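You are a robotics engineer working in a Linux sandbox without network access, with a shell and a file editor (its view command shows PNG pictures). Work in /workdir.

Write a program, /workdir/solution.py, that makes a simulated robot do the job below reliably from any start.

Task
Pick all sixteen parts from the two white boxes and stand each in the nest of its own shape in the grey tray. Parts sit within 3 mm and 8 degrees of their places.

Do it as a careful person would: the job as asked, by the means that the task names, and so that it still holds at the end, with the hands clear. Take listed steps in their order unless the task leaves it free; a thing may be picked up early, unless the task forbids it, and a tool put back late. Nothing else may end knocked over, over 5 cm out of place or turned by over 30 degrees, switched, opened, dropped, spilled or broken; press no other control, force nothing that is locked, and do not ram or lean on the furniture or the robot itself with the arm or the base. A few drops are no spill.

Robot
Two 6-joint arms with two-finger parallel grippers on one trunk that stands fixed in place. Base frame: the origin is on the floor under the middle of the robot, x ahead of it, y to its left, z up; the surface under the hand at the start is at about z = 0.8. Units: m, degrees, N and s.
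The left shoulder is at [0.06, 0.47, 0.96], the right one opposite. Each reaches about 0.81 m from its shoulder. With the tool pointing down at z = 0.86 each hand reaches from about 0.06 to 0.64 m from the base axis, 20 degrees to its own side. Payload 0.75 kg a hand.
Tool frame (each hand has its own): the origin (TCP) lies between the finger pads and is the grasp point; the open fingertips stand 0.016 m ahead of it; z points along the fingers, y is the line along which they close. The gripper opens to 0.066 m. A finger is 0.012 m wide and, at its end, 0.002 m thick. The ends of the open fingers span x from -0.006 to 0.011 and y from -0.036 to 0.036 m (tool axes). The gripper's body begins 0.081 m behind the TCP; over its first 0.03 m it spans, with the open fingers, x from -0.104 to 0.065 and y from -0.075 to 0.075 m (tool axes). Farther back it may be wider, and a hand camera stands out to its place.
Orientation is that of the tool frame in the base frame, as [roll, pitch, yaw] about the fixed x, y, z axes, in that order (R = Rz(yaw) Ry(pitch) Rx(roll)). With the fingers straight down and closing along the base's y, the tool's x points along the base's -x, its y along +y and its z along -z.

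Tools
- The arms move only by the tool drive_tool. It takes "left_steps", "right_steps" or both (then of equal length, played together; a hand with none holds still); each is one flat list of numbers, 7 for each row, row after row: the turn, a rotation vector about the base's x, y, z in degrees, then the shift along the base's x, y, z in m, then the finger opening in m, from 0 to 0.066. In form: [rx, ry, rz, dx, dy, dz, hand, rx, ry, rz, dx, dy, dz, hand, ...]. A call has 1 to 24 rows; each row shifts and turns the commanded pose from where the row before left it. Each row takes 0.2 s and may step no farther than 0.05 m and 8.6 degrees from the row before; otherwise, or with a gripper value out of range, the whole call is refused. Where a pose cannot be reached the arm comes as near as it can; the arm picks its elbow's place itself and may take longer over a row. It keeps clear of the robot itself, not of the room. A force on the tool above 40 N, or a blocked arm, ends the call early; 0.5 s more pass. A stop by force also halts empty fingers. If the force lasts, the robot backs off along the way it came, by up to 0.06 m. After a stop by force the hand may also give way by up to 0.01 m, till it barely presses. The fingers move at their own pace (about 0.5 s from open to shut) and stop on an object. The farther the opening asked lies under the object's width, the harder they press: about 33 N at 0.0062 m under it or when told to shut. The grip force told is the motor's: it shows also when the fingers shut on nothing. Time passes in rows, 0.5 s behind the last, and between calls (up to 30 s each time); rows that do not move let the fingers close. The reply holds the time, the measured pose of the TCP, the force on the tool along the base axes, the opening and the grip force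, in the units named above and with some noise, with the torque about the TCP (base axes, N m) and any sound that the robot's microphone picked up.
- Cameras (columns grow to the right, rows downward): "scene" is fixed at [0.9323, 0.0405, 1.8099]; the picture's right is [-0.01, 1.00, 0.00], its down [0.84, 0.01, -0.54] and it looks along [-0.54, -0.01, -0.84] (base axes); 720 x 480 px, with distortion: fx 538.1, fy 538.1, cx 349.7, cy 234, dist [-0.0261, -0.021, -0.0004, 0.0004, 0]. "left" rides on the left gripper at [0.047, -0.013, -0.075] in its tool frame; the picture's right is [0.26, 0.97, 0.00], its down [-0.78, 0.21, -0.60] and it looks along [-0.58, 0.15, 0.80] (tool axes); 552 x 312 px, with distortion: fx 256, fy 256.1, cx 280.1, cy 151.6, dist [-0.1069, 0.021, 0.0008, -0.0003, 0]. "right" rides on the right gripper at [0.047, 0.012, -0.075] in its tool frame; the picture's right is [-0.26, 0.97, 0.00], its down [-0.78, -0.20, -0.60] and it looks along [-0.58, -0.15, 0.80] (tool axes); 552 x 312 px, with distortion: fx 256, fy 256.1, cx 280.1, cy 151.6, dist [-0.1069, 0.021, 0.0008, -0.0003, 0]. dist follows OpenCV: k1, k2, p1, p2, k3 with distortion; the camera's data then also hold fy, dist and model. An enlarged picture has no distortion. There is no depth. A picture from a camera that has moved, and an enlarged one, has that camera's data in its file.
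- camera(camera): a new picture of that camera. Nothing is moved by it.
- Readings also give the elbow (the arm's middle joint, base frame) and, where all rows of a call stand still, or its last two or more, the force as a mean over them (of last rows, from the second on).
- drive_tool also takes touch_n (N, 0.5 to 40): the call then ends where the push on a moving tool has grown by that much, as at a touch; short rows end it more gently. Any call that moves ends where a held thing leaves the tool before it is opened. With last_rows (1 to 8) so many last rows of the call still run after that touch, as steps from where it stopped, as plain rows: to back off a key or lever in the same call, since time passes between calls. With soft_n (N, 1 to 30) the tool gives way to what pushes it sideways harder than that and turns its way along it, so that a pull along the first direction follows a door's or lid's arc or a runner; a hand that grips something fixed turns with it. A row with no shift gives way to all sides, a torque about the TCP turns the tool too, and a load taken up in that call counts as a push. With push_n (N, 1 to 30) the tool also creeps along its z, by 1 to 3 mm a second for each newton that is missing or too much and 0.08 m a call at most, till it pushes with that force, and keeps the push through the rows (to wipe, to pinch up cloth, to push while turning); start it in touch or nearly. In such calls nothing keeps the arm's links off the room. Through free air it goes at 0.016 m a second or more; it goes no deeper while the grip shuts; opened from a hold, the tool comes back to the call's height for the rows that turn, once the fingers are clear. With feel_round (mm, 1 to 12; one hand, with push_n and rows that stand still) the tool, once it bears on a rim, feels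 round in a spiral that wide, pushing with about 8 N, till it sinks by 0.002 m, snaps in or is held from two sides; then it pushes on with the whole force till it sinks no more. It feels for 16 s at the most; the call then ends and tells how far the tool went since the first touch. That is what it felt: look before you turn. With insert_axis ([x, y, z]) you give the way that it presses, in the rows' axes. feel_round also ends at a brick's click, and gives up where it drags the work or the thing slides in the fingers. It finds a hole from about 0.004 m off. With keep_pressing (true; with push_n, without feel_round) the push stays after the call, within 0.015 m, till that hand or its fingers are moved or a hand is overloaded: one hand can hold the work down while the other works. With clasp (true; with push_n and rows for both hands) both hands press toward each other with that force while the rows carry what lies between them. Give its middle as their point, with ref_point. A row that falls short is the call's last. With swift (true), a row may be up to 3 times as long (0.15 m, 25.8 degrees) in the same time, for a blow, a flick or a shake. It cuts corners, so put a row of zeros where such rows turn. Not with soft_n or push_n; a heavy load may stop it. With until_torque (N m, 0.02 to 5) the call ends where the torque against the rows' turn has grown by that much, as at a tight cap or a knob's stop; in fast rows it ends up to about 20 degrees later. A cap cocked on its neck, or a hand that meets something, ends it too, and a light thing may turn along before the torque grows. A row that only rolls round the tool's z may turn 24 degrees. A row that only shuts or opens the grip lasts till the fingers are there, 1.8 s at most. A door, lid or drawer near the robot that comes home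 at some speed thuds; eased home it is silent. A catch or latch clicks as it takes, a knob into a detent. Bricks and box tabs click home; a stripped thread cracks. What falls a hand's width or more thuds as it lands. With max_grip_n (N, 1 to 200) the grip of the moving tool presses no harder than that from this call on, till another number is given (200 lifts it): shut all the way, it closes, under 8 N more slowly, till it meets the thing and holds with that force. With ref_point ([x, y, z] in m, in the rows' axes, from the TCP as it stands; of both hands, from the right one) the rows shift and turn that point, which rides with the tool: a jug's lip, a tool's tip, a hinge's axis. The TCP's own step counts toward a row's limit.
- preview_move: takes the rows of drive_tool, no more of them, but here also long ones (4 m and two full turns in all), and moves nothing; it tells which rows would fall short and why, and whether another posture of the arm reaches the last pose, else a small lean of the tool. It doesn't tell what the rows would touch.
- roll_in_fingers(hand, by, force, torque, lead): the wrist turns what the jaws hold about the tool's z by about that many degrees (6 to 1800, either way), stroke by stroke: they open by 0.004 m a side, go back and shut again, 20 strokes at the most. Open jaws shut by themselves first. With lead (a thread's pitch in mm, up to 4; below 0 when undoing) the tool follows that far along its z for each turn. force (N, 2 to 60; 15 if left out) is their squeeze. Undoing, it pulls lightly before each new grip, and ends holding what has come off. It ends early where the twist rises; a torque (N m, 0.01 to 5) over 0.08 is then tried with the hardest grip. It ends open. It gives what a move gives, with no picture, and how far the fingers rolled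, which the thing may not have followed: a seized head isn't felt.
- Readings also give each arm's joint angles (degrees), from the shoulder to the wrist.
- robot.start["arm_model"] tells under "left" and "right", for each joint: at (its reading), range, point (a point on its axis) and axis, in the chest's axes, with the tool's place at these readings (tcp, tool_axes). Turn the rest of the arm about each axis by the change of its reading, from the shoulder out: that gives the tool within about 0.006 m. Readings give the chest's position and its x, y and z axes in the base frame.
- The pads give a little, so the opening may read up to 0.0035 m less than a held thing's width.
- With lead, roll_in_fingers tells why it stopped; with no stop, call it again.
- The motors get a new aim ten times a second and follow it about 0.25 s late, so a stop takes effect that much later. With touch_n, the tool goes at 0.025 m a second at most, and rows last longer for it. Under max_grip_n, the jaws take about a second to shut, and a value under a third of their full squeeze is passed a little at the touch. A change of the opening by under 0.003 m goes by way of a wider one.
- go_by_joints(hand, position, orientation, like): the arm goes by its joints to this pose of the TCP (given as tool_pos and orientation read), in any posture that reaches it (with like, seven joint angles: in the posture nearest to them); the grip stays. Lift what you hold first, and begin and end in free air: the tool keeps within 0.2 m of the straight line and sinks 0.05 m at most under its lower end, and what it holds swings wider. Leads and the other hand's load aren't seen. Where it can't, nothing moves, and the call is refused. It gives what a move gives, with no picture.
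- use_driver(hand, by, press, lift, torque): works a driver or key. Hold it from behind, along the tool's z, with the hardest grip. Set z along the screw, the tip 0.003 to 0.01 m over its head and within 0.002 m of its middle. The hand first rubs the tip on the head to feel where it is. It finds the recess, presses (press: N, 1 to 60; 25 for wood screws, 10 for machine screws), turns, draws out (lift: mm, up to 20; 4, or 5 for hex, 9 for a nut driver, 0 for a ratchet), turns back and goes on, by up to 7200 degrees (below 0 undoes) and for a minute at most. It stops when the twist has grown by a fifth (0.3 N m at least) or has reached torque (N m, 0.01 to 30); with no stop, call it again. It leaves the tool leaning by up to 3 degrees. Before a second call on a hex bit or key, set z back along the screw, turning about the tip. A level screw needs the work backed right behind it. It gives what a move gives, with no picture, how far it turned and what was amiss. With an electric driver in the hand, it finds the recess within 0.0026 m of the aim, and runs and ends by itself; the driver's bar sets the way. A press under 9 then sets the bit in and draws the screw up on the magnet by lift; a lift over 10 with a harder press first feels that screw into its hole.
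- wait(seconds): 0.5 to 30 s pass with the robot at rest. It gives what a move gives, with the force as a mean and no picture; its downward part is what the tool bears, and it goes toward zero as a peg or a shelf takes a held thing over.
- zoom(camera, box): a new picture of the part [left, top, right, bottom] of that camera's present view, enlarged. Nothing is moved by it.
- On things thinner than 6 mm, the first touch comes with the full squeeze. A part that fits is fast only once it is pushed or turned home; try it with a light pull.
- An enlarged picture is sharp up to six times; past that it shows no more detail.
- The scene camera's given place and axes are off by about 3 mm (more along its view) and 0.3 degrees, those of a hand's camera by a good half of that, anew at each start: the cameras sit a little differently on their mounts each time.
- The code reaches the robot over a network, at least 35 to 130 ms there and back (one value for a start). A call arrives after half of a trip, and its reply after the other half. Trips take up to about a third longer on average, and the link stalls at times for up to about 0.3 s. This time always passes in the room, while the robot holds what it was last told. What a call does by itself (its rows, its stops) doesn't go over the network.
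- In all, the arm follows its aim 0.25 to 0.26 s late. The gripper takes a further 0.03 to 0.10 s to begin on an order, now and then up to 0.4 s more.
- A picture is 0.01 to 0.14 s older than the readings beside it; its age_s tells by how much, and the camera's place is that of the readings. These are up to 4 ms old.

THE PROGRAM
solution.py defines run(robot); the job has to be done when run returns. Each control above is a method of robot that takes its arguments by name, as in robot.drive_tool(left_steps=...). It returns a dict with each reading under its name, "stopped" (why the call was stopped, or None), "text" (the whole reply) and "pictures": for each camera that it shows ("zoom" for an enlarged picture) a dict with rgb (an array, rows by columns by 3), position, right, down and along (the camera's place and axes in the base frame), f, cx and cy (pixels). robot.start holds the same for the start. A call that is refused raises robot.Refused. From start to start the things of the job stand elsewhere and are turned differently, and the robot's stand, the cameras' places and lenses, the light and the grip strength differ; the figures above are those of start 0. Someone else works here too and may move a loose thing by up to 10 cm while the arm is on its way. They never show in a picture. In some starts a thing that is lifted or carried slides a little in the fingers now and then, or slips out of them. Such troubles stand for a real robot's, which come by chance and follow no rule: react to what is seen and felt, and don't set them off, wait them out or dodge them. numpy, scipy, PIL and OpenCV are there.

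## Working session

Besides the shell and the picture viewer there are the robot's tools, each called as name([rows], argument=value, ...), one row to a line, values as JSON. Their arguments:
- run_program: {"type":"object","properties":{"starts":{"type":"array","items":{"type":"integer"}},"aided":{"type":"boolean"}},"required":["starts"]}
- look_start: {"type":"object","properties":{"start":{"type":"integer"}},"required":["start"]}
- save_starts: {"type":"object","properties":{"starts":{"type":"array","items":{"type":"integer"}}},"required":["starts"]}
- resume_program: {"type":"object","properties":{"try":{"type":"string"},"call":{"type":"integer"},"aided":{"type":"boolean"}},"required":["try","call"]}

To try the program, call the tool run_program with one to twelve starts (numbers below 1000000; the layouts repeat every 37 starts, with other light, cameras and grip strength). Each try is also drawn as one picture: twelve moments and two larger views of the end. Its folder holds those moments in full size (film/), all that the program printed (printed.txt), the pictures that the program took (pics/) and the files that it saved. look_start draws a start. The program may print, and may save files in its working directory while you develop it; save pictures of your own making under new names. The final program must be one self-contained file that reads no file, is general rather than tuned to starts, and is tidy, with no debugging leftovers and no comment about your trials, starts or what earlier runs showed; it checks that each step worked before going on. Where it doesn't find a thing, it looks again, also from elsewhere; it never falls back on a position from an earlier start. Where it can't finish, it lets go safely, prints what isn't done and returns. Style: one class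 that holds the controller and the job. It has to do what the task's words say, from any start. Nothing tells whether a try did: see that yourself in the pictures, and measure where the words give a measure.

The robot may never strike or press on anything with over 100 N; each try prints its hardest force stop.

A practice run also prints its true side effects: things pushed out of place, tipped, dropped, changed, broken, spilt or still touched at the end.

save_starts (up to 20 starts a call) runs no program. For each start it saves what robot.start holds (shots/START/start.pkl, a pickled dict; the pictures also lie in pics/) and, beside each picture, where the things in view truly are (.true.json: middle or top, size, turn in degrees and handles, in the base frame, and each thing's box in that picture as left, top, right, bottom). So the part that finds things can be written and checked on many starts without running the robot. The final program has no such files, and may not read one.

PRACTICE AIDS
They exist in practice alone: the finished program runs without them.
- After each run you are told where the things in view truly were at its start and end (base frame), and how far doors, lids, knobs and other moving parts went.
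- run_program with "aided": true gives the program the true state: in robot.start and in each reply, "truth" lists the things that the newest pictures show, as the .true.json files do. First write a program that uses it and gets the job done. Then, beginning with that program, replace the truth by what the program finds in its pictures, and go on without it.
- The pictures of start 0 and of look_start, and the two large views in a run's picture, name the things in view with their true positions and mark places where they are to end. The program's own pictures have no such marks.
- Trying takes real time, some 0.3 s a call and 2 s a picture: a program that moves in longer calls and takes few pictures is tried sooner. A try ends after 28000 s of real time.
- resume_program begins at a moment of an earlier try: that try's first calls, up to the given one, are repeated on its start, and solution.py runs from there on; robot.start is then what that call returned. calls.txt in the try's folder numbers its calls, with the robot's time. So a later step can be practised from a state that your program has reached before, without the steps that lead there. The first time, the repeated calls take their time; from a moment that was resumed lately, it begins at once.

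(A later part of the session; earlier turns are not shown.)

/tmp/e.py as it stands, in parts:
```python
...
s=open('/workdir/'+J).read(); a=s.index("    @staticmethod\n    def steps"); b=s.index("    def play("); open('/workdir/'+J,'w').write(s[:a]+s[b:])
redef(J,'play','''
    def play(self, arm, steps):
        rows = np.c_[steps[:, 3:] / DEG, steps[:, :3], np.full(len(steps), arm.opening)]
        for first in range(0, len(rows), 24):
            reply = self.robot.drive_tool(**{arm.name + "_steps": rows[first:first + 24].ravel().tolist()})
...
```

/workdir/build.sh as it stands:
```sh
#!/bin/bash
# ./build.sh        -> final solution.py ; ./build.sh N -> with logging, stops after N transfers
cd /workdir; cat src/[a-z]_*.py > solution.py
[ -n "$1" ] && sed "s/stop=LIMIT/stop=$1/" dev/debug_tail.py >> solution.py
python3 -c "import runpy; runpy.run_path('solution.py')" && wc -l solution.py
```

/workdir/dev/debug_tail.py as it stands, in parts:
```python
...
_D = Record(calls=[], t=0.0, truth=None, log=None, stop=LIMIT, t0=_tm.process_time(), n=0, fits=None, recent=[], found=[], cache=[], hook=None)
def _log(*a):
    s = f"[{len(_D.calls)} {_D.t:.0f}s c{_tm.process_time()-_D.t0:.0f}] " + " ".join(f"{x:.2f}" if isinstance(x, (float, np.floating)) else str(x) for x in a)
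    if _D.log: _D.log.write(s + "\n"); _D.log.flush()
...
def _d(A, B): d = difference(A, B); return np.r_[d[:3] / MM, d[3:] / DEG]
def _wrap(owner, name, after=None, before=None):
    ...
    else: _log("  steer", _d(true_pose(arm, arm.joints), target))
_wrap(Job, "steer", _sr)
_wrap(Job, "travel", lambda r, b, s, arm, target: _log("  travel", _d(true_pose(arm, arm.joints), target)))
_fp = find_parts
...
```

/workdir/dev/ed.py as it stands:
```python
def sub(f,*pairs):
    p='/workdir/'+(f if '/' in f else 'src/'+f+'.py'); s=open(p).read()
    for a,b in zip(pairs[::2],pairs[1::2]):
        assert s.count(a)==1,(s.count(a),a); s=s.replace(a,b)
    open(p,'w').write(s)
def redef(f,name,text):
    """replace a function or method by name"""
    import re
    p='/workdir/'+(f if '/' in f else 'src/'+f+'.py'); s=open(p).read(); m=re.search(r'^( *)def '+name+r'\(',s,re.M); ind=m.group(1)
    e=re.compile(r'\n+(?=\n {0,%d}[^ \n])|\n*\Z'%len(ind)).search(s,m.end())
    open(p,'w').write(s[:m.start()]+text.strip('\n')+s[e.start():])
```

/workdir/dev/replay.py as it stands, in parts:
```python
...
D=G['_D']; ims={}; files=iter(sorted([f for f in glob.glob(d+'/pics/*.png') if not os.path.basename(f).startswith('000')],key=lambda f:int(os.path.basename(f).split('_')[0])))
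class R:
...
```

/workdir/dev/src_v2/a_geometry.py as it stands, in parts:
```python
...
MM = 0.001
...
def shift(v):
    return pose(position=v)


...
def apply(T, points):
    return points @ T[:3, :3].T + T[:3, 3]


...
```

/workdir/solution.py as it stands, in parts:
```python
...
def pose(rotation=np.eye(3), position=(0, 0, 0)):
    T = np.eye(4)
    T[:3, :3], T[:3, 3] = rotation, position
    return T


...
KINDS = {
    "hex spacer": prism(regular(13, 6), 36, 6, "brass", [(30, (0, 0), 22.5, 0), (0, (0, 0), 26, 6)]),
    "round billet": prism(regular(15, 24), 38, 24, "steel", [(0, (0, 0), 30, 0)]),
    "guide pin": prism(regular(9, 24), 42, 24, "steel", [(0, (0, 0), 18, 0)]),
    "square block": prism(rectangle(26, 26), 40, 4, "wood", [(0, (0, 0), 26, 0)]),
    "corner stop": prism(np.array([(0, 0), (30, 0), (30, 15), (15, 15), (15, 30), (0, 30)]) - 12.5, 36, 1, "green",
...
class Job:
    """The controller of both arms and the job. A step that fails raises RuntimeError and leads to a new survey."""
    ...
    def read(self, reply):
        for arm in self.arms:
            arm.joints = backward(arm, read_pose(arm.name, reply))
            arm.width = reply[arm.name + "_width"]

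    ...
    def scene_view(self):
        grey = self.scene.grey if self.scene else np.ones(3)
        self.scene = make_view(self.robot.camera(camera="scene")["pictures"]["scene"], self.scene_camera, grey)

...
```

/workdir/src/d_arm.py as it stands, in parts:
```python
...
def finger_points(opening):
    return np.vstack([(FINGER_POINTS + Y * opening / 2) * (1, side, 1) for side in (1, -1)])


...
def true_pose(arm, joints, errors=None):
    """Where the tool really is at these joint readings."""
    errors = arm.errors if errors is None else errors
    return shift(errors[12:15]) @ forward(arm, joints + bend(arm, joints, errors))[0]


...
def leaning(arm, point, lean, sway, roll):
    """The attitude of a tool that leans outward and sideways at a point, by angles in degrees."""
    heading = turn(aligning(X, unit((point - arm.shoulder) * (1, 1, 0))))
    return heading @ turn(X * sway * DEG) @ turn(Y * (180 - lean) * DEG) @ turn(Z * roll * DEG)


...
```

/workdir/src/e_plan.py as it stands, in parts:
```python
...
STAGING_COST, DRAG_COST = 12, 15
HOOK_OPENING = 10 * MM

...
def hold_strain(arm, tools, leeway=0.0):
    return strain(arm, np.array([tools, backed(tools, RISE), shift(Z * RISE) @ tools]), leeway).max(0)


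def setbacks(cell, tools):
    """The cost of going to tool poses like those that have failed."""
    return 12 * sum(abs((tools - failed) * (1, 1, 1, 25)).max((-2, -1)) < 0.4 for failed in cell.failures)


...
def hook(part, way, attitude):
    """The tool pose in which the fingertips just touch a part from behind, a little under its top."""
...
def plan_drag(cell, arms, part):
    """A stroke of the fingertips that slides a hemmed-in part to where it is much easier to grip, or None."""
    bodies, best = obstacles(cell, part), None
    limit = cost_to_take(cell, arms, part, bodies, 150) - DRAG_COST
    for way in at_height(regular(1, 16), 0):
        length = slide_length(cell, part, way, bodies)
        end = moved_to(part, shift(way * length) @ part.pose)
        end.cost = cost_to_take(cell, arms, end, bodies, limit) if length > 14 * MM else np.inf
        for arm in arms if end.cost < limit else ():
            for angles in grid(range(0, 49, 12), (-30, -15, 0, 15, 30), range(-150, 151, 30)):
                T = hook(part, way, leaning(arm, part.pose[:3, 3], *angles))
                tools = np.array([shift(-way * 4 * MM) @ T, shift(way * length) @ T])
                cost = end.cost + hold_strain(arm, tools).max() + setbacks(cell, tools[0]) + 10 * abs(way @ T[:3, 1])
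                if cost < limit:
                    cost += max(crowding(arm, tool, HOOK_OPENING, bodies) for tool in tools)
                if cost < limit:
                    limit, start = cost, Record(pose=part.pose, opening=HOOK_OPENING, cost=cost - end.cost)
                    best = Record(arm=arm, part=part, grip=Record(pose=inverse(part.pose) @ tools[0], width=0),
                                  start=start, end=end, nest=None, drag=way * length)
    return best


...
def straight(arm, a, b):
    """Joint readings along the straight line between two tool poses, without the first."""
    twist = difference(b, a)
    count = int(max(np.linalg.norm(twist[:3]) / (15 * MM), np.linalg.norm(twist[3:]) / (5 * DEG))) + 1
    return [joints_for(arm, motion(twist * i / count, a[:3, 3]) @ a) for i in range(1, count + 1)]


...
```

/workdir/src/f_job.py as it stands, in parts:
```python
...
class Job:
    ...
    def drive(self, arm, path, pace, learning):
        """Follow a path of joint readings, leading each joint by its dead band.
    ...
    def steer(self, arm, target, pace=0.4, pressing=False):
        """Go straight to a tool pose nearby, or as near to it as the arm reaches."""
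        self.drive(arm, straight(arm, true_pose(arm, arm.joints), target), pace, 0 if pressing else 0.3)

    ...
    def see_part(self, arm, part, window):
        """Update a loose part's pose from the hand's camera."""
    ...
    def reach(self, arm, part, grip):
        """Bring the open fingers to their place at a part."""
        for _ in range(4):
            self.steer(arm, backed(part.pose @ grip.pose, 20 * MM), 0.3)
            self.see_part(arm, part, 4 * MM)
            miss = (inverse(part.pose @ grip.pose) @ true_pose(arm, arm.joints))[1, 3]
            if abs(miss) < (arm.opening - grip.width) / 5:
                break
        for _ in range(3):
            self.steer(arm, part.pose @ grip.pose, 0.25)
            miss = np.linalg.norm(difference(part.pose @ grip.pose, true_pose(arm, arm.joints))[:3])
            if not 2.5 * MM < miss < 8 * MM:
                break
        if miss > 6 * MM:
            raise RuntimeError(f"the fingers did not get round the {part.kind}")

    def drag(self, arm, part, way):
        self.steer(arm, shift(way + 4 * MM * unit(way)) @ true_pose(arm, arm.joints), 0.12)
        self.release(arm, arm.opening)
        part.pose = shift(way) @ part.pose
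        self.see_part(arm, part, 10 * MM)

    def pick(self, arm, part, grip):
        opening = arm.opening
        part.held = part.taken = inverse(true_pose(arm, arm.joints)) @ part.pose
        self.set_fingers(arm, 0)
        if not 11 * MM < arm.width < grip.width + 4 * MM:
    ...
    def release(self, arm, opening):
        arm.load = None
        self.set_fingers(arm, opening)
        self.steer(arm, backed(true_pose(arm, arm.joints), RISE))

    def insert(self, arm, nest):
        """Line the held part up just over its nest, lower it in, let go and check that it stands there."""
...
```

run_program(starts=[23,21,30,26,3,25], aided=true)

```text
start 23: the program ran to its end; ended at 1035 s after 621 calls; force stops 0; side effects: none; picture: runs/016_start23/film.png
truly, at the start (base frame, m): grey nest tray middle [0.483, -0.097, 0.811], turned -91.0 degrees; hex spacer middle [0.387, -0.328, 0.822], turned -39.0 degrees; hex spacer middle [0.342, 0.185, 0.818], turned -19.0 degrees; hex spacer middle [0.553, 0.381, 0.818], turned 97.0 degrees; round billet middle [0.331, 0.285, 0.819], turned 59.0 degrees; round billet middle [0.351, 0.379, 0.819], turned -71.0 degrees; guide pin middle [0.549, 0.154, 0.825], turned 4.0 degrees; guide pin middle [0.457, 0.295, 0.825], turned 82.0 degrees; square block middle [0.33, -0.354, 0.82], turned -111.0 degrees; square block middle [0.493, -0.532, 0.82], turned 80.0 degrees; corner stop middle [0.448, 0.399, 0.818], turned 26.0 degrees; corner stop middle [0.386, -0.596, 0.818], turned -90.0 degrees; clamp wedge middle [0.395, 0.273, 0.822], turned -98.0 degrees; clamp wedge middle [0.604, -0.379, 0.813], turned 2.0 degrees; feed cam middle [0.605, -0.488, 0.818], turned -15.0 degrees; feed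 cam middle [0.4, -0.482, 0.822], turned -138.0 degrees
truly, at the end (base frame, m): grey nest tray middle [0.483, -0.097, 0.811], turned -91.0 degrees; hex spacer middle [0.428, -0.123, 0.826], turned -31.0 degrees; hex spacer middle [0.539, -0.097, 0.826], turned -120.0 degrees; hex spacer middle [0.485, 0.015, 0.826], turned 59.0 degrees; round billet middle [0.483, -0.096, 0.827], turned 4.0 degrees; round billet middle [0.429, 0.043, 0.827], turned -152.0 degrees; guide pin middle [0.426, -0.18, 0.829], turned -82.0 degrees; guide pin middle [0.484, -0.041, 0.829], turned 75.0 degrees; square block middle [0.481, -0.208, 0.828], turned -90.0 degrees; square block middle [0.482, -0.153, 0.828], turned 0.0 degrees; corner stop middle [0.536, -0.156, 0.826], turned 180.0 degrees; corner stop middle [0.429, -0.238, 0.826], turned -91.0 degrees; clamp wedge middle [0.427, -0.012, 0.826], turned 89.0 degrees; clamp wedge middle [0.541, -0.041, 0.826], turned 179.0 degrees; feed cam middle [0.605, -0.488, 0.818], turned -15.0 degrees; feed cam middle [0.539, -0.214, 0.826], turned -177.0 degrees
Looking again, because the fingers did not get round the feed cam.
Looking again, because the fingers did not get round the feed cam.
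Looking again, because the fingers did not get round the feed cam.
Looking again, because the fingers did not get round the feed cam.
Looking again, because the fingers did not get round the feed cam.
Looking again, because the fingers did not get round the feed cam.
Looking again, because the fingers did not get round the feed cam.
Looking again, because the fingers did not get round the feed cam.
Not done: no part in the nest for feed cam

start 21: the program ran to its end; ended at 1420 s after 981 calls; force stops 0; side effects: none; picture: runs/016_start21/film.png
truly, at the start (base frame, m): grey nest tray middle [0.571, -0.043, 0.811], turned -95.0 degrees; hex spacer middle [0.726, -0.23, 0.818], turned -53.0 degrees; hex spacer middle [0.427, 0.243, 0.818], turned 18.0 degrees; hex spacer middle [0.638, 0.422, 0.818], turned -120.0 degrees; round billet middle [0.553, 0.442, 0.819], turned 69.0 degrees; round billet middle [0.553, 0.242, 0.823], turned 72.0 degrees; guide pin middle [0.678, 0.302, 0.821], turned -101.0 degrees; guide pin middle [0.652, 0.205, 0.825], turned -11.0 degrees; square block middle [0.621, -0.556, 0.82], turned -124.0 degrees; square block middle [0.49, -0.495, 0.82], turned 121.0 degrees; corner stop middle [0.432, 0.07, 0.818], turned 115.0 degrees; corner stop middle [0.514, -0.286, 0.822], turned 127.0 degrees; clamp wedge middle [0.498, 0.241, 0.822], turned -167.0 degrees; clamp wedge middle [0.686, -0.488, 0.818], turned -156.0 degrees; feed cam middle [0.565, -0.482, 0.818], turned 18.0 degrees; feed cam middle [0.64, -0.4, 0.822], turned -58.0 degrees
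truly, at the end (base frame, m): grey nest tray middle [0.548, -0.029, 0.811], turned -90.0 degrees; hex spacer middle [0.604, -0.03, 0.826], turned -60.0 degrees; hex spacer middle [0.548, 0.082, 0.826], turned -60.0 degrees; hex spacer middle [0.492, -0.057, 0.826], turned -89.0 degrees; round billet middle [0.491, 0.11, 0.827], turned -35.0 degrees; round billet middle [0.548, -0.029, 0.827], turned 148.0 degrees; guide pin middle [0.548, 0.026, 0.829], turned -158.0 degrees; guide pin middle [0.492, -0.114, 0.829], turned -58.0 degrees; square block middle [0.548, -0.141, 0.828], turned -90.0 degrees; square block middle [0.548, -0.086, 0.828], turned -180.0 degrees; corner stop middle [0.602, -0.088, 0.826], turned -179.0 degrees; corner stop middle [0.495, -0.173, 0.826], turned -90.0 degrees; clamp wedge middle [0.491, 0.055, 0.826], turned 90.0 degrees; clamp wedge middle [0.604, 0.025, 0.826], turned -180.0 degrees; feed cam middle [0.604, -0.146, 0.826], turned 177.0 degrees; feed cam middle [0.64, -0.4, 0.822], turned -58.0 degrees
Looking again, because the guide pin is not where it was seen.
Looking again, because the fingers did not close on the round billet.
Looking again, because the fingers did not get round the round billet.
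Looking again, because the fingers did not close on the round billet.
Looking again, because the round billet is not where it was seen.
Looking again, because the guide pin is not where it was seen.
Looking again, because the guide pin is not where it was seen.
Looking again, because the tray is not where it was seen.
Looking again, because the square block is not where it was seen.
Looking again, because the tray is not where it was seen.
Looking again, because the feed cam is not where it was seen.
Not done: no part in the nest for feed cam

start 30: the program ran to its end; ended at 1234 s after 864 calls; force stops 2, the hardest at 42 N; side effects: none; picture: runs/016_start30/film.png
truly, at the start (base frame, m): grey nest tray middle [0.36, -0.04, 0.811], turned -90.0 degrees; hex spacer middle [0.232, -0.216, 0.818], turned 129.0 degrees; hex spacer middle [0.225, 0.274, 0.818], turned -173.0 degrees; hex spacer middle [0.418, 0.209, 0.822], turned -51.0 degrees; round billet middle [0.298, 0.327, 0.823], turned -22.0 degrees; round billet middle [0.427, 0.316, 0.823], turned 54.0 degrees; guide pin middle [0.358, 0.439, 0.821], turned 65.0 degrees; guide pin middle [0.273, 0.23, 0.825], turned 57.0 degrees; square block middle [0.432, -0.512, 0.82], turned 12.0 degrees; square block middle [0.628, -0.232, 0.82], turned -28.0 degrees; corner stop middle [0.441, 0.431, 0.818], turned 43.0 degrees; corner stop middle [0.34, -0.358, 0.822], turned 37.0 degrees; clamp wedge middle [0.339, 0.203, 0.822], turned 36.0 degrees; clamp wedge middle [0.313, -0.287, 0.822], turned 166.0 degrees; feed cam middle [0.239, -0.443, 0.818], turned 100.0 degrees; feed cam middle [0.501, -0.444, 0.818], turned 163.0 degrees
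truly, at the end (base frame, m): grey nest tray middle [0.36, -0.04, 0.811], turned -90.0 degrees; hex spacer middle [0.303, -0.068, 0.826], turned 151.0 degrees; hex spacer middle [0.416, -0.04, 0.826], turned 179.0 degrees; hex spacer middle [0.361, 0.071, 0.826], turned -60.0 degrees; round billet middle [0.304, 0.101, 0.827], turned -51.0 degrees; round billet middle [0.361, -0.04, 0.827], turned 19.0 degrees; guide pin middle [0.36, 0.016, 0.829], turned 17.0 degrees; guide pin middle [0.304, -0.124, 0.829], turned -17.0 degrees; square block middle [0.359, -0.097, 0.828], turned -179.0 degrees; square block middle [0.36, -0.152, 0.828], turned 1.0 degrees; corner stop middle [0.414, -0.099, 0.826], turned -180.0 degrees; corner stop middle [0.307, -0.182, 0.826], turned -90.0 degrees; clamp wedge middle [0.303, 0.043, 0.826], turned 90.0 degrees; clamp wedge middle [0.417, 0.016, 0.826], turned -180.0 degrees; feed cam middle [0.416, -0.157, 0.826], turned -180.0 degrees; feed cam middle [0.501, -0.444, 0.818], turned 163.0 degrees
Looking again, because the hex spacer is not where it was seen.
Looking again, because the square block is not where it was seen.
Looking again, because the right arm was stopped (stopped in row 5 (right hand): the force on the tool passed its limit at 42 N (the readings are from after the stop); the commanded pose is now the measured one).
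Looking again, because the feed cam is not where it was seen.
Looking again, because the right arm was stopped (stopped in row 3 (right hand): the force on the tool passed its limit at 40 N (the readings are from after the stop); the commanded pose is now the measured one).
Looking again, because the fingers did not get round the feed cam.
Looking again, because the fingers did not get round the feed cam.
Not done: no part in the nest for feed cam

start 26: the program ran to its end; ended at 670 s after 473 calls; force stops 0; side effects: none; picture: runs/016_start26/film.png
truly, at the start (base frame, m): grey nest tray middle [0.389, -0.134, 0.811], turned -88.0 degrees; hex spacer middle [0.247, -0.596, 0.818], turned 162.0 degrees; hex spacer middle [0.412, 0.12, 0.822], turned 168.0 degrees; hex spacer middle [0.362, 0.262, 0.822], turned 29.0 degrees; round billet middle [0.226, 0.232, 0.819], turned 105.0 degrees; round billet middle [0.36, 0.373, 0.819], turned -145.0 degrees; guide pin middle [0.472, 0.309, 0.821], turned -86.0 degrees; guide pin middle [0.28, 0.347, 0.821], turned -164.0 degrees; square block middle [0.353, -0.527, 0.824], turned -141.0 degrees; square block middle [0.596, -0.441, 0.82], turned -108.0 degrees; corner stop middle [0.23, -0.012, 0.818], turned 89.0 degrees; corner stop middle [0.587, -0.347, 0.818], turned -84.0 degrees; clamp wedge middle [0.304, 0.154, 0.822], turned 123.0 degrees; clamp wedge middle [0.388, -0.632, 0.818], turned -29.0 degrees; feed cam middle [0.429, -0.526, 0.822], turned 66.0 degrees; feed cam middle [0.441, -0.378, 0.822], turned 109.0 degrees
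truly, at the end (base frame, m): grey nest tray middle [0.389, -0.134, 0.811], turned -88.0 degrees; hex spacer middle [0.445, -0.132, 0.826], turned -119.0 degrees; hex spacer middle [0.387, -0.023, 0.826], turned -178.0 degrees; hex spacer middle [0.334, -0.164, 0.826], turned 92.0 degrees; round billet middle [0.389, -0.134, 0.827], turned 35.0 degrees; round billet middle [0.33, 0.003, 0.827], turned 179.0 degrees; guide pin middle [0.388, -0.078, 0.829], turned -122.0 degrees; guide pin middle [0.336, -0.219, 0.829], turned 126.0 degrees; square block middle [0.392, -0.246, 0.828], turned -89.0 degrees; square block middle [0.39, -0.19, 0.828], turned -178.0 degrees; corner stop middle [0.445, -0.191, 0.826], turned -178.0 degrees; corner stop middle [0.34, -0.278, 0.826], turned -88.0 degrees; clamp wedge middle [0.443, -0.077, 0.826], turned -178.0 degrees; clamp wedge middle [0.33, -0.052, 0.826], turned 92.0 degrees; feed cam middle [0.448, -0.25, 0.826], turned -178.0 degrees; feed cam middle [0.447, -0.02, 0.826], turned -89.0 degrees
All sixteen parts stand in their nests.

start 3: the program ran to its end; ended at 688 s after 511 calls; force stops 0; side effects: none; picture: runs/016_start3/film.png
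truly, at the start (base frame, m): grey nest tray middle [0.475, -0.001, 0.811], turned -89.0 degrees; hex spacer middle [0.51, -0.216, 0.822], turned 64.0 degrees; hex spacer middle [0.406, 0.247, 0.822], turned 153.0 degrees; hex spacer middle [0.508, 0.278, 0.822], turned -126.0 degrees; round billet middle [0.408, 0.493, 0.819], turned 166.0 degrees; round billet middle [0.472, 0.459, 0.819], turned -3.0 degrees; guide pin middle [0.534, 0.39, 0.825], turned -57.0 degrees; guide pin middle [0.326, 0.402, 0.821], turned -31.0 degrees; square block middle [0.639, -0.179, 0.82], turned -156.0 degrees; square block middle [0.409, -0.287, 0.824], turned -161.0 degrees; corner stop middle [0.53, 0.496, 0.818], turned 102.0 degrees; corner stop middle [0.455, -0.342, 0.822], turned -99.0 degrees; clamp wedge middle [0.339, 0.162, 0.818], turned -51.0 degrees; clamp wedge middle [0.388, -0.488, 0.818], turned -81.0 degrees; feed cam middle [0.724, -0.234, 0.818], turned -14.0 degrees; feed cam middle [0.697, -0.17, 0.818], turned -72.0 degrees
truly, at the end (base frame, m): grey nest tray middle [0.475, -0.001, 0.811], turned -89.0 degrees; hex spacer middle [0.531, 0.001, 0.826], turned 1.0 degrees; hex spacer middle [0.42, -0.03, 0.826], turned 152.0 degrees; hex spacer middle [0.473, 0.111, 0.826], turned -178.0 degrees; round billet middle [0.415, 0.138, 0.827], turned 120.0 degrees; round billet middle [0.476, -0.001, 0.827], turned 10.0 degrees; guide pin middle [0.421, -0.086, 0.829], turned -97.0 degrees; guide pin middle [0.474, 0.055, 0.829], turned -62.0 degrees; square block middle [0.476, -0.057, 0.828], turned -88.0 degrees; square block middle [0.478, -0.113, 0.828], turned -88.0 degrees; corner stop middle [0.53, -0.057, 0.826], turned -178.0 degrees; corner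 stop middle [0.425, -0.144, 0.826], turned -88.0 degrees; clamp wedge middle [0.415, 0.082, 0.826], turned 91.0 degrees; clamp wedge middle [0.529, 0.056, 0.826], turned -179.0 degrees; feed cam middle [0.532, 0.113, 0.826], turned -90.0 degrees; feed cam middle [0.534, -0.116, 0.826], turned -179.0 degrees
Looking again, because the fingers did not get round the feed cam.
All sixteen parts stand in their nests.

start 25: the program ran to its end; ended at 821 s after 580 calls; force stops 0; side effects: none; picture: runs/016_start25/film.png
truly, at the start (base frame, m): grey nest tray middle [0.434, 0.017, 0.811], turned -89.0 degrees; hex spacer middle [0.322, -0.22, 0.818], turned -94.0 degrees; hex spacer middle [0.533, 0.313, 0.822], turned 17.0 degrees; hex spacer middle [0.332, 0.478, 0.818], turned -48.0 degrees; round billet middle [0.466, 0.482, 0.819], turned -87.0 degrees; round billet middle [0.387, 0.273, 0.823], turned 7.0 degrees; guide pin middle [0.329, 0.245, 0.821], turned -132.0 degrees; guide pin middle [0.401, 0.33, 0.825], turned 54.0 degrees; square block middle [0.608, -0.189, 0.82], turned -145.0 degrees; square block middle [0.539, -0.374, 0.824], turned 139.0 degrees; corner stop middle [0.332, 0.398, 0.818], turned 153.0 degrees; corner stop middle [0.358, -0.456, 0.818], turned 3.0 degrees; clamp wedge middle [0.436, 0.403, 0.822], turned -48.0 degrees; clamp wedge middle [0.386, -0.228, 0.822], turned -127.0 degrees; feed cam middle [0.445, -0.506, 0.818], turned -141.0 degrees; feed cam middle [0.411, -0.367, 0.822], turned -16.0 degrees
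truly, at the end (base frame, m): grey nest tray middle [0.434, 0.017, 0.811], turned -89.0 degrees; hex spacer middle [0.379, -0.012, 0.826], turned -29.0 degrees; hex spacer middle [0.49, 0.018, 0.826], turned 1.0 degrees; hex spacer middle [0.432, 0.128, 0.826], turned -119.0 degrees; round billet middle [0.375, 0.156, 0.827], turned -130.0 degrees; round billet middle [0.434, 0.016, 0.827], turned -51.0 degrees; guide pin middle [0.432, 0.073, 0.829], turned -143.0 degrees; guide pin middle [0.38, -0.068, 0.829], turned 15.0 degrees; square block middle [0.435, -0.04, 0.828], turned -89.0 degrees; square block middle [0.436, -0.096, 0.828], turned -178.0 degrees; corner stop middle [0.489, -0.041, 0.826], turned -179.0 degrees; corner stop middle [0.383, -0.128, 0.826], turned -89.0 degrees; clamp wedge middle [0.376, 0.099, 0.826], turned 90.0 degrees; clamp wedge middle [0.489, 0.072, 0.826], turned -179.0 degrees; feed cam middle [0.492, -0.099, 0.826], turned -178.0 degrees; feed cam middle [0.492, 0.13, 0.826], turned -89.0 degrees
Looking again, because the guide pin is not where it was seen.
Looking again, because the guide pin is not where it was seen.
Looking again, because the guide pin is not where it was seen.
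Looking again, because the guide pin is not where it was seen.
Looking again, because the feed cam is not seen standing in its nest.
All sixteen parts stand in their nests.
```

```bash
cd /workdir && cat > dev/F <<'EOF'
#!/bin/bash
# F RUN [before] : failures with the move and the lines before them
awk -v n=${2:-1} '/MOVE/{m=$0} {h[NR]=$0} /FAIL/{print NR": "m; for(i=n;i>0;i--) if(h[NR-i]!=m) print "   "h[NR-i]; print "   "$0}' /workdir/runs/$1/log.txt | sed -E 's/ [0-9]+s c[0-9]+\]/]/; s/ +/ /g' | cut -c1-${3:-135}
EOF
chmod +x dev/F; dev/F 016_start23 1 | head -12; echo; dev/F 016_start30 2; echo; dev/F 016_start3 1
```

```text
480: [439] MOVE right feed cam [ 594.9 -491. ] nest None w 34 cost 117.44 17.69 lean [60, 60] q5 [-129, 122]
 [444] steer [ -3.9 -10.1 8.2 -0.3 -0.9 -0.2]
 [444] FAIL transfer the fingers did not get round the feed cam 
505: [461] MOVE right feed cam [ 594.9 -491. ] nest None w 34 cost 129.99 17.69 lean [60, 60] q5 [-129, 122]
 [466] steer [-4.2 -8.4 6.2 -0.2 -0.8 0.1]
 [466] FAIL transfer the fingers did not get round the feed cam 
530: [483] MOVE right feed cam [ 595. -491.] nest None w 34 cost 142.17 17.69 lean [60, 60] q5 [-129, 122]
 [488] steer [-3.2 -9.6 8.3 0.4 -0.6 -0. ]
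 [488] FAIL transfer the fingers did not get round the feed cam 
576: [524] MOVE right feed cam [ 595. -491.] nest None w 34 cost 155.34 17.69 lean [60, 60] q5 [-130, 122]
 [529] steer [-3.9 -9.3 6.2 0. -0.7 0.2]
 [529] FAIL transfer the fingers did not get round the feed cam 

168: [162] MOVE right hex spacer [ 234.1 -214.8] nest 2 w 22 cost 0.00 0.38 lean [0, 0] q5 [-13, -31]
 [163] travel [ 2.2 -1.6 1. -0.2 -0.2 -0.1]
 [164] travel [ 1.9 -1.9 -0. -0.3 0. 0.2]
 [165] FAIL see_part the hex spacer is not where it was seen 0
454: [407] MOVE right square block [ 629.3 -230.8] nest None w 0 cost 23.16 4.24 lean [38, 38] q5 [-41, -33]
 [413] steer [-0.8 0.7 0.1 0.1 0.2 0.1]
 [415] steer [ 0.1 1.3 0.4 -0.1 0.2 -0.1]
 [416] FAIL see_part the square block is not where it was seen 0
628: [582] MOVE right feed cam [ 505.7 -436.9] nest None w 0 cost 50.19 23.60 lean [46, 46] q5 [-72, -78]
 [586] part 89 [ 0.1 -0. 0.4 0. 0. -1.4]
 [587] REPLY stopped in row 5 (right hand): the force on the tool passed its limit at 42 N (the readings are from after the stop); the 
 [587] FAIL steer the right arm was stopped (stopped in row 5 (right hand): the force on the tool passed its limit at 42 N (the reading
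653: [604] MOVE right feed cam [ 503.1 -456.1] nest None w 34 cost 62.34 17.63 lean [44, 60] q5 [110, 120]
 [606] REPLY None ['stops so far: 1, the hardest at 42 N']
 [606] travel [-0.5 -2.4 0.2 0.3 -0.2 -0.3]
 [607] FAIL see_part the feed cam is not where it was seen 47
734: [674] MOVE right feed cam [ 506.3 -437.3] nest None w 0 cost 62.83 21.68 lean [55, 55] q5 [-105, -110]
 [679] part 80 [ 0.1 -0.1 0.1 -0. -0. 2.2]
 [680] REPLY stopped in row 3 (right hand): the force on the tool passed its limit at 40 N (the readings are from after the stop); the 
 [680] FAIL steer the right arm was stopped (stopped in row 3 (right hand): the force on the tool passed its limit at 40 N (the reading
840: [761] MOVE right feed cam [ 506.6 -437.6] nest None w 34 cost 111.25 6.23 lean [38, 38] q5 [70, -65]
 [772] REPLY None ['stops so far: 2, the hardest at 42 N']
 [772] steer [-0.4 -3.4 5.1 0. -0.4 -0.1]
 [772] FAIL transfer the fingers did not get round the feed cam 
939: [853] MOVE right feed cam [ 506.2 -437.2] nest None w 34 cost 104.36 7.28 lean [38, 38] q5 [-109, 114]
 [860] REPLY None ['stops so far: 2, the hardest at 42 N']
 [860] steer [-0.4 -8.6 10.3 -0. -0.6 -0.2]
 [860] FAIL transfer the fingers did not get round the feed cam 

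471: [416] MOVE right feed cam [ 725. -237.4] nest None w 25 cost 38.16 16.62 lean [60, 60] q5 [92, 106]
 [421] steer [ 1.4 1.7 7.8 0.3 -0.7 0.1]
 [421] FAIL transfer the fingers did not get round the feed cam 
```

```bash
cd /workdir && dev/F 016_start21 1; grep SURVEY runs/016_start21/log.txt | sed -E 's/ +/ /g' | cut -c1-420 | sed -n '1p;8,14p'; dev/F 016_start25 0
```

```text
28: [45] MOVE left guide pin [579.2 14.2] nest None w 18 cost 8.57 3.53 lean [32, 30] q5 [51, 10]
 [46] travel [ 0.6 0. 2.2 -0. 0. -0.1]
 [47] FAIL see_part the guide pin is not where it was seen 40
41: [65] MOVE left round billet [526.6 92.1] nest 5 w 30 cost 18.64 0.88 lean [8, 15] q5 [96, 4]
 [73] steer [ 1. 1.4 -2.5 -0.1 0.2 0.3]
 [73] FAIL pick the fingers did not close on the round billet 
53: [92] MOVE left round billet [518.1 96.9] nest 5 w 30 cost 25.83 2.71 lean [10, 15] q5 [-88, -120]
 [97] steer [ 2.2 1.1 8.3 -0.3 -0.1 0.7]
 [97] FAIL transfer the fingers did not get round the round billet 
69: [116] MOVE left round billet [513.6 93.2] nest 5 w 30 cost 31.95 0.88 lean [8, 15] q5 [89, 7]
 [126] steer [ -7.3 -0.7 -35.1 1.9 2.5 0.4]
 [126] FAIL pick the fingers did not close on the round billet 
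75: [144] MOVE left round billet [500.3 119.4] nest 5 w 30 cost 0.49 0.93 lean [10, 15] q5 [64, -6]
 [145] travel [-0.2 -1.1 3.7 -0.2 0. -0.6]
 [146] FAIL see_part the round billet is not where it was seen 0
80: [162] MOVE left guide pin [551.7 27.7] nest 1 w 18 cost 9.49 10.14 lean [32, 45] q5 [94, -14]
 [163] travel [ 0.7 0. 1.8 -0.2 0.1 -0.1]
 [164] FAIL see_part the guide pin is not where it was seen 47
88: [182] MOVE left guide pin [540.2 24.6] nest None w 18 cost 14.37 0.88 lean [35, 15] q5 [-58, 7]
 [183] travel [ 1.1 1.1 -0.6 0.3 0.3 0.1]
 [184] FAIL see_part the guide pin is not where it was seen 48
169: [259] MOVE right square block [ 492.4 -499.8] nest 7 w 26 cost 1.01 3.79 lean [15, 15] q5 [-50, 43]
 [269] load 91/91 [ 0.1 0. -0. -0. 0.1 -0. ] w 25.00
 [269] FAIL see_tray the tray is not where it was seen 
183: [294] MOVE right square block [ 619.8 -296.2] nest 7 w 26 cost 0.89 3.79 lean [15, 15] q5 [-17, 43]
 [295] travel [-0.4 0.5 1.1 0. 0.2 -0. ]
 [296] FAIL see_part the square block is not where it was seen 0
199: [312] MOVE right square block [ 565.2 -306.4] nest 7 w 26 cost 0.89 3.79 lean [15, 15] q5 [-16, 43]
 [322] load 89/90 [ 0. 0. -0. 0. 0. -0.] w 25.00
 [322] FAIL see_tray the tray is not where it was seen 
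814: [896] MOVE right feed cam [ 661.6 -138.6] nest None w 0 cost 7.43 28.12 lean [36, 36] q5 [-86, -93]
 [897] travel [ 2.3 0.7 2.4 0.1 -0.3 0.2]
 [898] FAIL see_part the feed cam is not where it was seen 0
[17 8s c23] SURVEY tray [573.1 -47.2] filled 0 pushe 522,-398 t0 s94; feed 639,-407 t0 s94; clamp 500,236 t0 s93; corne 437,64 t0 s92; clamp 688,-493 t0 s92; hex s 640,417 t0 s91; corne 520,-291 t0 s89; feed 568,-491 t0 s89; squar 623,-561 t0 s89; hex s 728,-234 t0 s85; squar 492,-500 t0 s83; guide 680,297 t0 s81; hex s 429,239 t0 s81; round 555,437 t0 s79; guide 579,14 t27 s79; round 555,238 t0 s74 MISSING []
[200 330s c165] SURVEY tray [550.4 -33.5] filled 0 feed 639,-407 t0 s95; clamp 500,236 t0 s93; pushe 522,-398 t0 s93; corne 437,64 t0 s93; hex s 640,417 t0 s91; clamp 688,-493 t0 s91; squar 623,-561 t0 s90; feed 568,-491 t0 s90; corne 520,-291 t0 s89; hex s 728,-234 t0 s85; squar 492,-500 t0 s84; hex s 429,239 t0 s83; guide 680,297 t0 s82; guide 654,201 t0 s80; round 555,238 t0 s79; round 555,437 t0 s79 MISSING []
[294 464s c193] SURVEY tray [550.4 -33.5] filled 3 squar 620,-296 t0 s112; feed 639,-407 t0 s95; pushe 522,-398 t0 s94; clamp 500,236 t0 s93; corne 437,64 t0 s92; clamp 688,-493 t0 s91; hex s 640,417 t0 s91; feed 568,-491 t0 s89; hex s 728,-234 t0 s85; guide 680,297 t0 s82; hex s 429,239 t0 s80; round 555,238 t0 s79; guide 654,201 t0 s79 MISSING []
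[312 494s c211] SURVEY tray [550.4 -33.5] filled 3 squar 565,-306 t0 s116; feed 639,-407 t0 s94; pushe 522,-398 t0 s94; clamp 500,236 t0 s93; corne 437,64 t0 s93; clamp 688,-493 t0 s92; hex s 640,417 t0 s91; feed 568,-491 t0 s90; hex s 728,-234 t0 s86; guide 680,297 t0 s81; hex s 429,239 t0 s81; guide 654,201 t0 s80; round 555,238 t0 s78 MISSING []
[347 544s c234] SURVEY tray [550.4 -33.5] filled 3 squar 619,-296 t0 s112; pushe 522,-398 t0 s94; feed 639,-407 t0 s94; clamp 500,236 t0 s93; corne 437,64 t0 s92; hex s 640,417 t0 s91; clamp 688,-493 t0 s91; feed 568,-491 t0 s90; hex s 728,-234 t0 s86; guide 680,297 t0 s82; hex s 429,239 t0 s81; guide 654,201 t0 s78; round 555,238 t0 s76 MISSING []
[772 1113s c278] SURVEY tray [550.4 -33.5] filled 15 feed 639,-407 t0 s95 MISSING []
[787 1129s c291] SURVEY tray [550.4 -33.5] filled 15 feed 639,-407 t0 s95 MISSING []
[802 1145s c305] SURVEY tray [550.4 -33.5] filled 15 feed 639,-407 t0 s95 MISSING []
31: [47] MOVE left guide pin [431. 70.] nest 9 w 18 cost 0.89 0.88 lean [12, 15] q5 [78, 3]
 [49] FAIL see_part the guide pin is not where it was seen 50
36: [65] MOVE left guide pin [388.9 -59.2] nest 9 w 18 cost 2.37 0.88 lean [23, 15] q5 [63, 3]
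 [67] FAIL see_part the guide pin is not where it was seen 50
44: [85] MOVE left guide pin [440.6 80.3] nest 9 w 18 cost 1.97 0.88 lean [21, 15] q5 [34, 3]
 [87] FAIL see_part the guide pin is not where it was seen 48
49: [103] MOVE left guide pin [388.2 -59. ] nest 9 w 18 cost 5.08 0.88 lean [34, 15] q5 [14, 3]
 [105] FAIL see_part the guide pin is not where it was seen 0
537: [468] MOVE left feed cam [562.1 -17.3] nest 15 w 25 cost 17.19 10.46 lean [45, 45] q5 [-42, -103]
 [519] FAIL insert the feed cam is not seen standing in its nest 
```

```bash
cd /workdir && sed -n '628,636p;734,742p' runs/016_start30/log.txt | grep -v "stops so" | sed -E 's/ +/ /g' | cut -c1-110; OMP_NUM_THREADS=1 timeout 550 python dev/replay.py 016_start30 165 411 416 584 586 679 >/dev/null; python -c "
import pickle
st,c,f=pickle.load(open('runs/016_start30/out.pkl','rb'))
for i in (584,586,677,679): print(i+1,c[i][0],c[i][2].get('right_ft_force'),c[i][2].get('right_wrist_torque'),c[i][2].get('right_tool_pos'),c[i][2].get('right_orientation'),[l for l in c[i][2]['text'].split('\n') if 'stopped' in l])
" | cut -c1-300
```

```text
[587 818s c179] FAIL steer the right arm was stopped (stopped in row 5 (right hand): the force on the tool pas
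[589 821s c179] steer [-2.9 -2.6 -0.4 -0.3 0. -0.3]
[590 824s c179] travel [-3.2 0.7 -0.2 0. -0.1 0. ]
[592 824s c181] seated 0 corner stop True 90 [-0.4 -0.4 -0.3]
[592 824s c181] seated 1 guide pin True 80 [-0.8 -1. -0.8]
[592 824s c181] seated 2 hex spacer True 73 [-1.4 -1. 0.8]
[592 824s c181] seated 3 pusher head True 89 [-1.1 -0.6 0.3]
[680 969s c236] FAIL steer the right arm was stopped (stopped in row 3 (right hand): the force on the tool pas
[682 972s c236] steer [-1.4 -1.1 -2.2 -0.2 -0.1 -0.2]
[683 976s c236] travel [-1.3 -1.4 -2.9 -0.3 -0.2 0.1]
[685 976s c238] seated 0 corner stop True 90 [-0.3 -0.4 -0.2]
[685 976s c238] seated 1 guide pin True 79 [-0.8 -1. -1.6]
[685 976s c238] seated 2 hex spacer True 75 [-1.3 -1. 0.6]
[685 976s c238] seated 3 pusher head True 90 [-1.1 -0.6 0.3]
585 drive_tool [-3.2, -0.5, 0.6] [-0.02, -0.01, -0.06] [0.5276, -0.4459, 0.8518] [144.5, 30.2, 171.5] []
587 drive_tool [-3.3, -0.7, 4.3] [-0.18, -0.03, -0.23] [0.5289, -0.4438, 0.8506] [143.5, 29.5, 170.1] ['stopped in row 5 (right hand): the force on the tool passed its limit at 42 N (the readings are from after the stop); the commanded pose is now the measured one']
678 drive_tool [-17.0, -1.3, 13.3] [-0.19, 0.32, -0.27] [0.5313, -0.4442, 0.853] [138.7, 40.4, 164.4] []
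680 drive_tool [-10.4, -0.1, 9.0] [-0.22, 0.3, -0.25] [0.5316, -0.4431, 0.8532] [137.6, 39.9, 164.0] ['stopped in row 3 (right hand): the force on the tool passed its limit at 40 N (the readings are from after the stop); the commanded pose is now the measured one']
```

View /workdir/view/a.png

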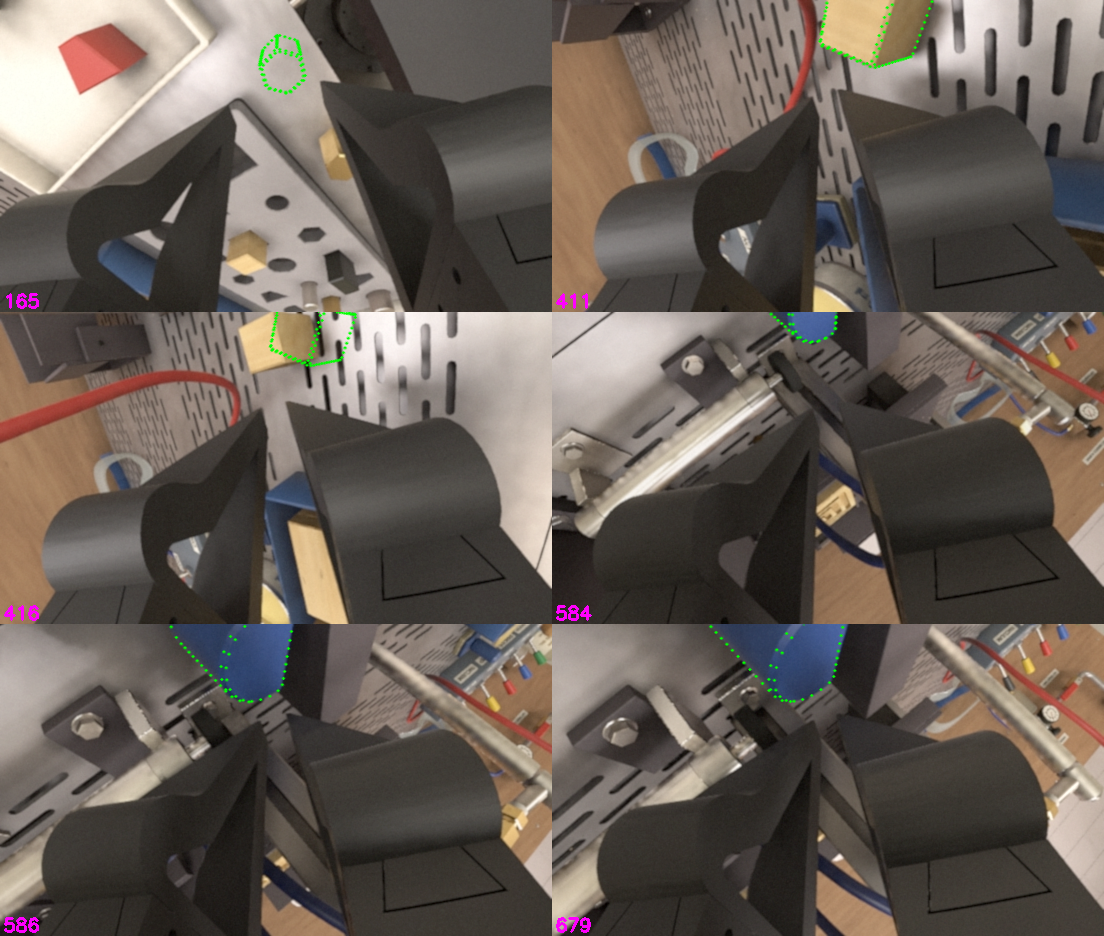

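```bash
cd /workdir && cat > dev/state.py <<'EOF'
"""state.py RUN CALL : replays a run and stores the job's state after that call in dev/data/state_RUN_CALL.pkl"""
import sys
src=open('/workdir/dev/replay.py').read().split('def dots')[0]; exec(src)
D.hook=lambda *a:None; D.cache=found; D.log=open('/tmp/replay.txt','w'); G['run'](R()); J=D.job
S=dict(arms=[{k:getattr(a,k) for k in('errors','certainty','grey','aim','calibrated','mount','opening')} for a in J.arms],cam=J.scene_camera,grey=J.scene.grey,cell={k:getattr(J.cell,k) for k in('tray','bench','boxes','filled')},parts=[{k:v for k,v in vars(p).items() if k!='shape'} for p in J.cell.parts],start={k:v for k,v in st.items()})
pickle.dump(S,open(f'/workdir/dev/data/state_{run}_{want[0]}.pkl','wb'))
for p in J.cell.parts: print(p.kind,G['apply'](G['inverse'](J.cell.bench),p.pose[:3,3])*1000,'bench',J.cell.bench[:2,3],J.cell.bench[1,0])
EOF
cat > dev/resume.py <<'EOF'
"""resume.py RUN CALL [extra.py] : appends the stored state (and an experiment) to the debug build"""
import sys,pickle,base64
S=pickle.load(open(f'/workdir/dev/data/state_{sys.argv[1]}_{sys.argv[2]}.pkl','rb'))
st=S.pop('start'); S['start']={k:v for k,v in st.items() if k!='truth'}; S['start']['pictures']={c:{k:v for k,v in p.items() if k!='rgb'} for c,p in st['pictures'].items()}
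open('/workdir/solution.py','a').write(f'''
import base64 as _b64
_S = _pk.loads(_b64.b64decode({base64.b64encode(pickle.dumps(S))!r}))
_init = Job.__init__
def _resume(s, robot):
    robot.start = _S["start"]; _init(s, robot); s.read(robot.wait(seconds=0.5))
    for a, d in zip(s.arms, _S["arms"]): vars(a).update(d)
    vars(s.cell).update(_S["cell"]); s.scene_camera = _S["cam"]; s.scene = Record(grey=_S["grey"]); s.scene_view()
    s.cell.parts = [Record(**p, shape=KINDS[p["kind"]]) for p in _S["parts"]]
Job.__init__ = _resume
'''+(open(sys.argv[3]).read() if len(sys.argv)>3 else ''))
EOF
export OMP_NUM_THREADS=1; (timeout 560 python dev/state.py 016_start30 603 & timeout 560 python dev/state.py 016_start23 461; wait) | grep -v Looking; sed -n '603,605p' runs/016_start30/calls.txt | cut -c1-100;  sed -n '461,463p' runs/016_start23/calls.txt | cut -c1-100
```

```text
feed cam [294.1 186.5  18. ] bench [ 0.3 -0.7] -0.004605882637693702
603 826.9 s zoom
604 827.0 s zoom
605 846.2 s drive_tool
461 713.6 s zoom
462 732.3 s drive_tool
463 732.5 s camera
```

```bash
cd /workdir && python - <<'EOF'
import sys; sys.path.insert(0,'/workdir/dev')
from ed import *
redef('e_plan','hook','''def fingertips_on(part, way, attitude):
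    """The tool pose in which the fingertips rest on a part's top, behind its middle as it slides along a way."""
    skin, tips = apply(part.pose, part.shape.skin), apply(attitude, finger_points(DRAG_OPENING))
    top = skin[skin[:, 2] > skin[:, 2].max() - 2 * MM]
    spot = top.mean(0) + 0.55 * way * ((top - top.mean(0)) @ way).min()
    return shift(spot - tips[tips[:, 2].argmin()]) @ attitude
''')
sub('e_plan','HOOK_OPENING = 10 * MM','DRAG_OPENING = 2 * MM',
'''                T = hook(part, way, leaning(arm, part.pose[:3, 3], *angles))
                tools = np.array([shift(-way * 4 * MM) @ T, shift(way * length) @ T])
                cost = end.cost + hold_strain(arm, tools).max() + setbacks(cell, tools[0]) + 10 * abs(way @ T[:3, 1])
''','''                T = fingertips_on(part, way, leaning(arm, part.pose[:3, 3], *angles))
                tools = np.array([T, shift(way * length) @ T])
                cost = end.cost + hold_strain(arm, tools).max() + setbacks(cell, T) + 10 * abs(T[2, 1])
''','tool, HOOK_OPENING, bodies','tool, DRAG_OPENING, bodies','opening=HOOK_OPENING','opening=DRAG_OPENING','@ tools[0], width=0','@ T, width=0',
'if abs(miss) <' if 0 else 'A stroke of the fingertips that slides','A stroke of the fingertips on its top that slides')
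redef('f_job','drag','''    def drag(self, arm, part, way):
        """Slide a part along a way under the fingertips."""
        tool = true_pose(arm, arm.joints)
        pressed = shift(-Z * 6 * MM) @ tool
        self.drive(arm, straight(arm, tool, pressed) + straight(arm, pressed, shift(way) @ pressed), 0.1, 0)
        self.steer(arm, shift(Z * 10 * MM) @ true_pose(arm, arm.joints))
        self.release(arm, arm.opening)
        part.pose = shift(way) @ part.pose
        self.see_part(arm, part, 12 * MM)
''')
sub('f_job','if abs(miss) < (arm.opening - grip.width) / 5:','if abs(miss) < max(arm.opening - grip.width, 6 * MM) / 5:')
sub('dev/debug_tail.py','_wrap(Job, "steer", _sr)','_wrap(Job, "steer", _sr)\n_wrap(Job, "drive", lambda r, b, s, arm, path, pace, learning: pace == 0.1 and _log("  DRAG", _d(true_pose(arm, arm.joints), true_pose(arm, path[-1])), _D.last[arm.name + "_ft_force"]))')
EOF
./build.sh 4 && python dev/resume.py 016_start23 461
```

```text
1794 solution.py
```

resume_program(try="016_start23", call=461, aided=true)

```text
start 23: the program ran to its end; ended at 830 s after 71 calls; force stops 0; side effects: none; picture: runs/017_start23/film.png
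truly, at the start (base frame, m): grey nest tray middle [0.483, -0.097, 0.811], turned -91.0 degrees; hex spacer middle [0.387, -0.328, 0.822], turned -39.0 degrees; hex spacer middle [0.342, 0.185, 0.818], turned -19.0 degrees; hex spacer middle [0.553, 0.381, 0.818], turned 97.0 degrees; round billet middle [0.331, 0.285, 0.819], turned 59.0 degrees; round billet middle [0.351, 0.379, 0.819], turned -71.0 degrees; guide pin middle [0.549, 0.154, 0.825], turned 4.0 degrees; guide pin middle [0.457, 0.295, 0.825], turned 82.0 degrees; square block middle [0.33, -0.354, 0.82], turned -111.0 degrees; square block middle [0.493, -0.532, 0.82], turned 80.0 degrees; corner stop middle [0.448, 0.399, 0.818], turned 26.0 degrees; corner stop middle [0.386, -0.596, 0.818], turned -90.0 degrees; clamp wedge middle [0.395, 0.273, 0.822], turned -98.0 degrees; clamp wedge middle [0.604, -0.379, 0.813], turned 2.0 degrees; feed cam middle [0.605, -0.488, 0.818], turned -15.0 degrees; feed cam middle [0.4, -0.482, 0.822], turned -138.0 degrees
truly, at the end (base frame, m): grey nest tray middle [0.483, -0.097, 0.811], turned -91.0 degrees; hex spacer middle [0.428, -0.123, 0.826], turned -31.0 degrees; hex spacer middle [0.539, -0.097, 0.826], turned -120.0 degrees; hex spacer middle [0.485, 0.015, 0.826], turned 59.0 degrees; round billet middle [0.483, -0.096, 0.827], turned 4.0 degrees; round billet middle [0.429, 0.043, 0.827], turned -152.0 degrees; guide pin middle [0.426, -0.18, 0.829], turned -82.0 degrees; guide pin middle [0.484, -0.041, 0.829], turned 75.0 degrees; square block middle [0.481, -0.208, 0.828], turned -90.0 degrees; square block middle [0.482, -0.153, 0.828], turned 0.0 degrees; corner stop middle [0.536, -0.156, 0.826], turned 180.0 degrees; corner stop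 middle [0.429, -0.238, 0.826], turned -91.0 degrees; clamp wedge middle [0.427, -0.012, 0.826], turned 89.0 degrees; clamp wedge middle [0.541, -0.041, 0.826], turned 179.0 degrees; feed cam middle [0.546, 0.015, 0.826], turned -90.0 degrees; feed cam middle [0.539, -0.214, 0.826], turned -177.0 degrees
All sixteen parts stand in their nests.
```

```bash
cd /workdir && head -24 runs/017_start23/log.txt | sed -E 's/ +/ /g' | cut -c1-130; export OMP_NUM_THREADS=1; (timeout 560 python dev/state.py 016_start30 604 & timeout 560 python dev/state.py 016_start21 772; wait) | grep -v Looking;  ./build.sh 4 && python dev/resume.py 016_start30 604
```

```text
[5 716s c2] seated 0 corner stop True 83 [-1. -0.5 0.1]
[5 716s c2] seated 1 guide pin True 78 [-1.7 -0.6 -2.2]
[5 716s c2] seated 2 hex spacer True 80 [-1.1 -0. -0.4]
[5 716s c2] seated 3 pusher head True 94 [-1.5 0.4 0.1]
[5 716s c2] seated 4 clamp wedge True 87 [-1.4 -0.4 0. ]
[5 716s c2] seated 5 round billet True 77 [-1.3 -0.4 0.3]
[5 716s c2] seated 6 square block True 85 [-1.8 -0.2 0.5]
[5 716s c2] seated 7 square block True 91 [-1.7 -1. 0.2]
[5 716s c2] seated 8 round billet True 73 [-1.6 0.3 1.5]
[5 716s c2] seated 9 guide pin True 83 [-1.3 -0.5 2.8]
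[5 716s c2] seated 10 hex spacer True 73 [-0.8 -0.6 0.4]
[5 716s c2] seated 11 feed cam True 86 [-0.9 -0.9 3.5]
[5 716s c2] seated 12 corner stop True 83 [-0.9 -0.3 0.3]
[5 716s c2] seated 13 hex spacer True 73 [-1. -0.2 0.4]
[5 716s c2] seated 14 clamp wedge True 91 [-0.4 0.5 0.2]
[17 716s c4] SURVEY tray [476.9 -94. ] filled 15 feed 595,-491 t0 s86 MISSING []
[17 716s c15] MOVE right feed cam [ 595. -491.] nest None w 0 cost 31.72 11.24 lean [39, 39] q5 [-70, -81]
[18 736s c15] travel [ 0.3 1.6 -0.2 0.2 0.2 -0. ]
[19 736s c15] part 83 [ 4.5 2.1 0.2 -0. -0. -0.1]
[20 738s c15] steer [ 0.4 0.4 -0.4 0. 0. 0.1]
[21 738s c15] part 87 [ 0.5 -0.1 0.3 -0. -0. -0. ]
[22 740s c15] steer [ 1.6 -0. 2.8 0. -0.3 -0. ]
[23 741s c15] steer [ 2.9 0.5 2.7 -0.2 -0.6 -0.1]
[24 742s c15] steer [ 1.7 0.5 2.3 0.2 -0.3 0. ]
feed cam [290.5 173.   18.8] bench [ 0.2 -0.6] 0.0006623955342108347
feed cam [225.8 229.4  22. ] bench [ 0.4 -0.6] -0.0004856115795749252
1794 solution.py
```

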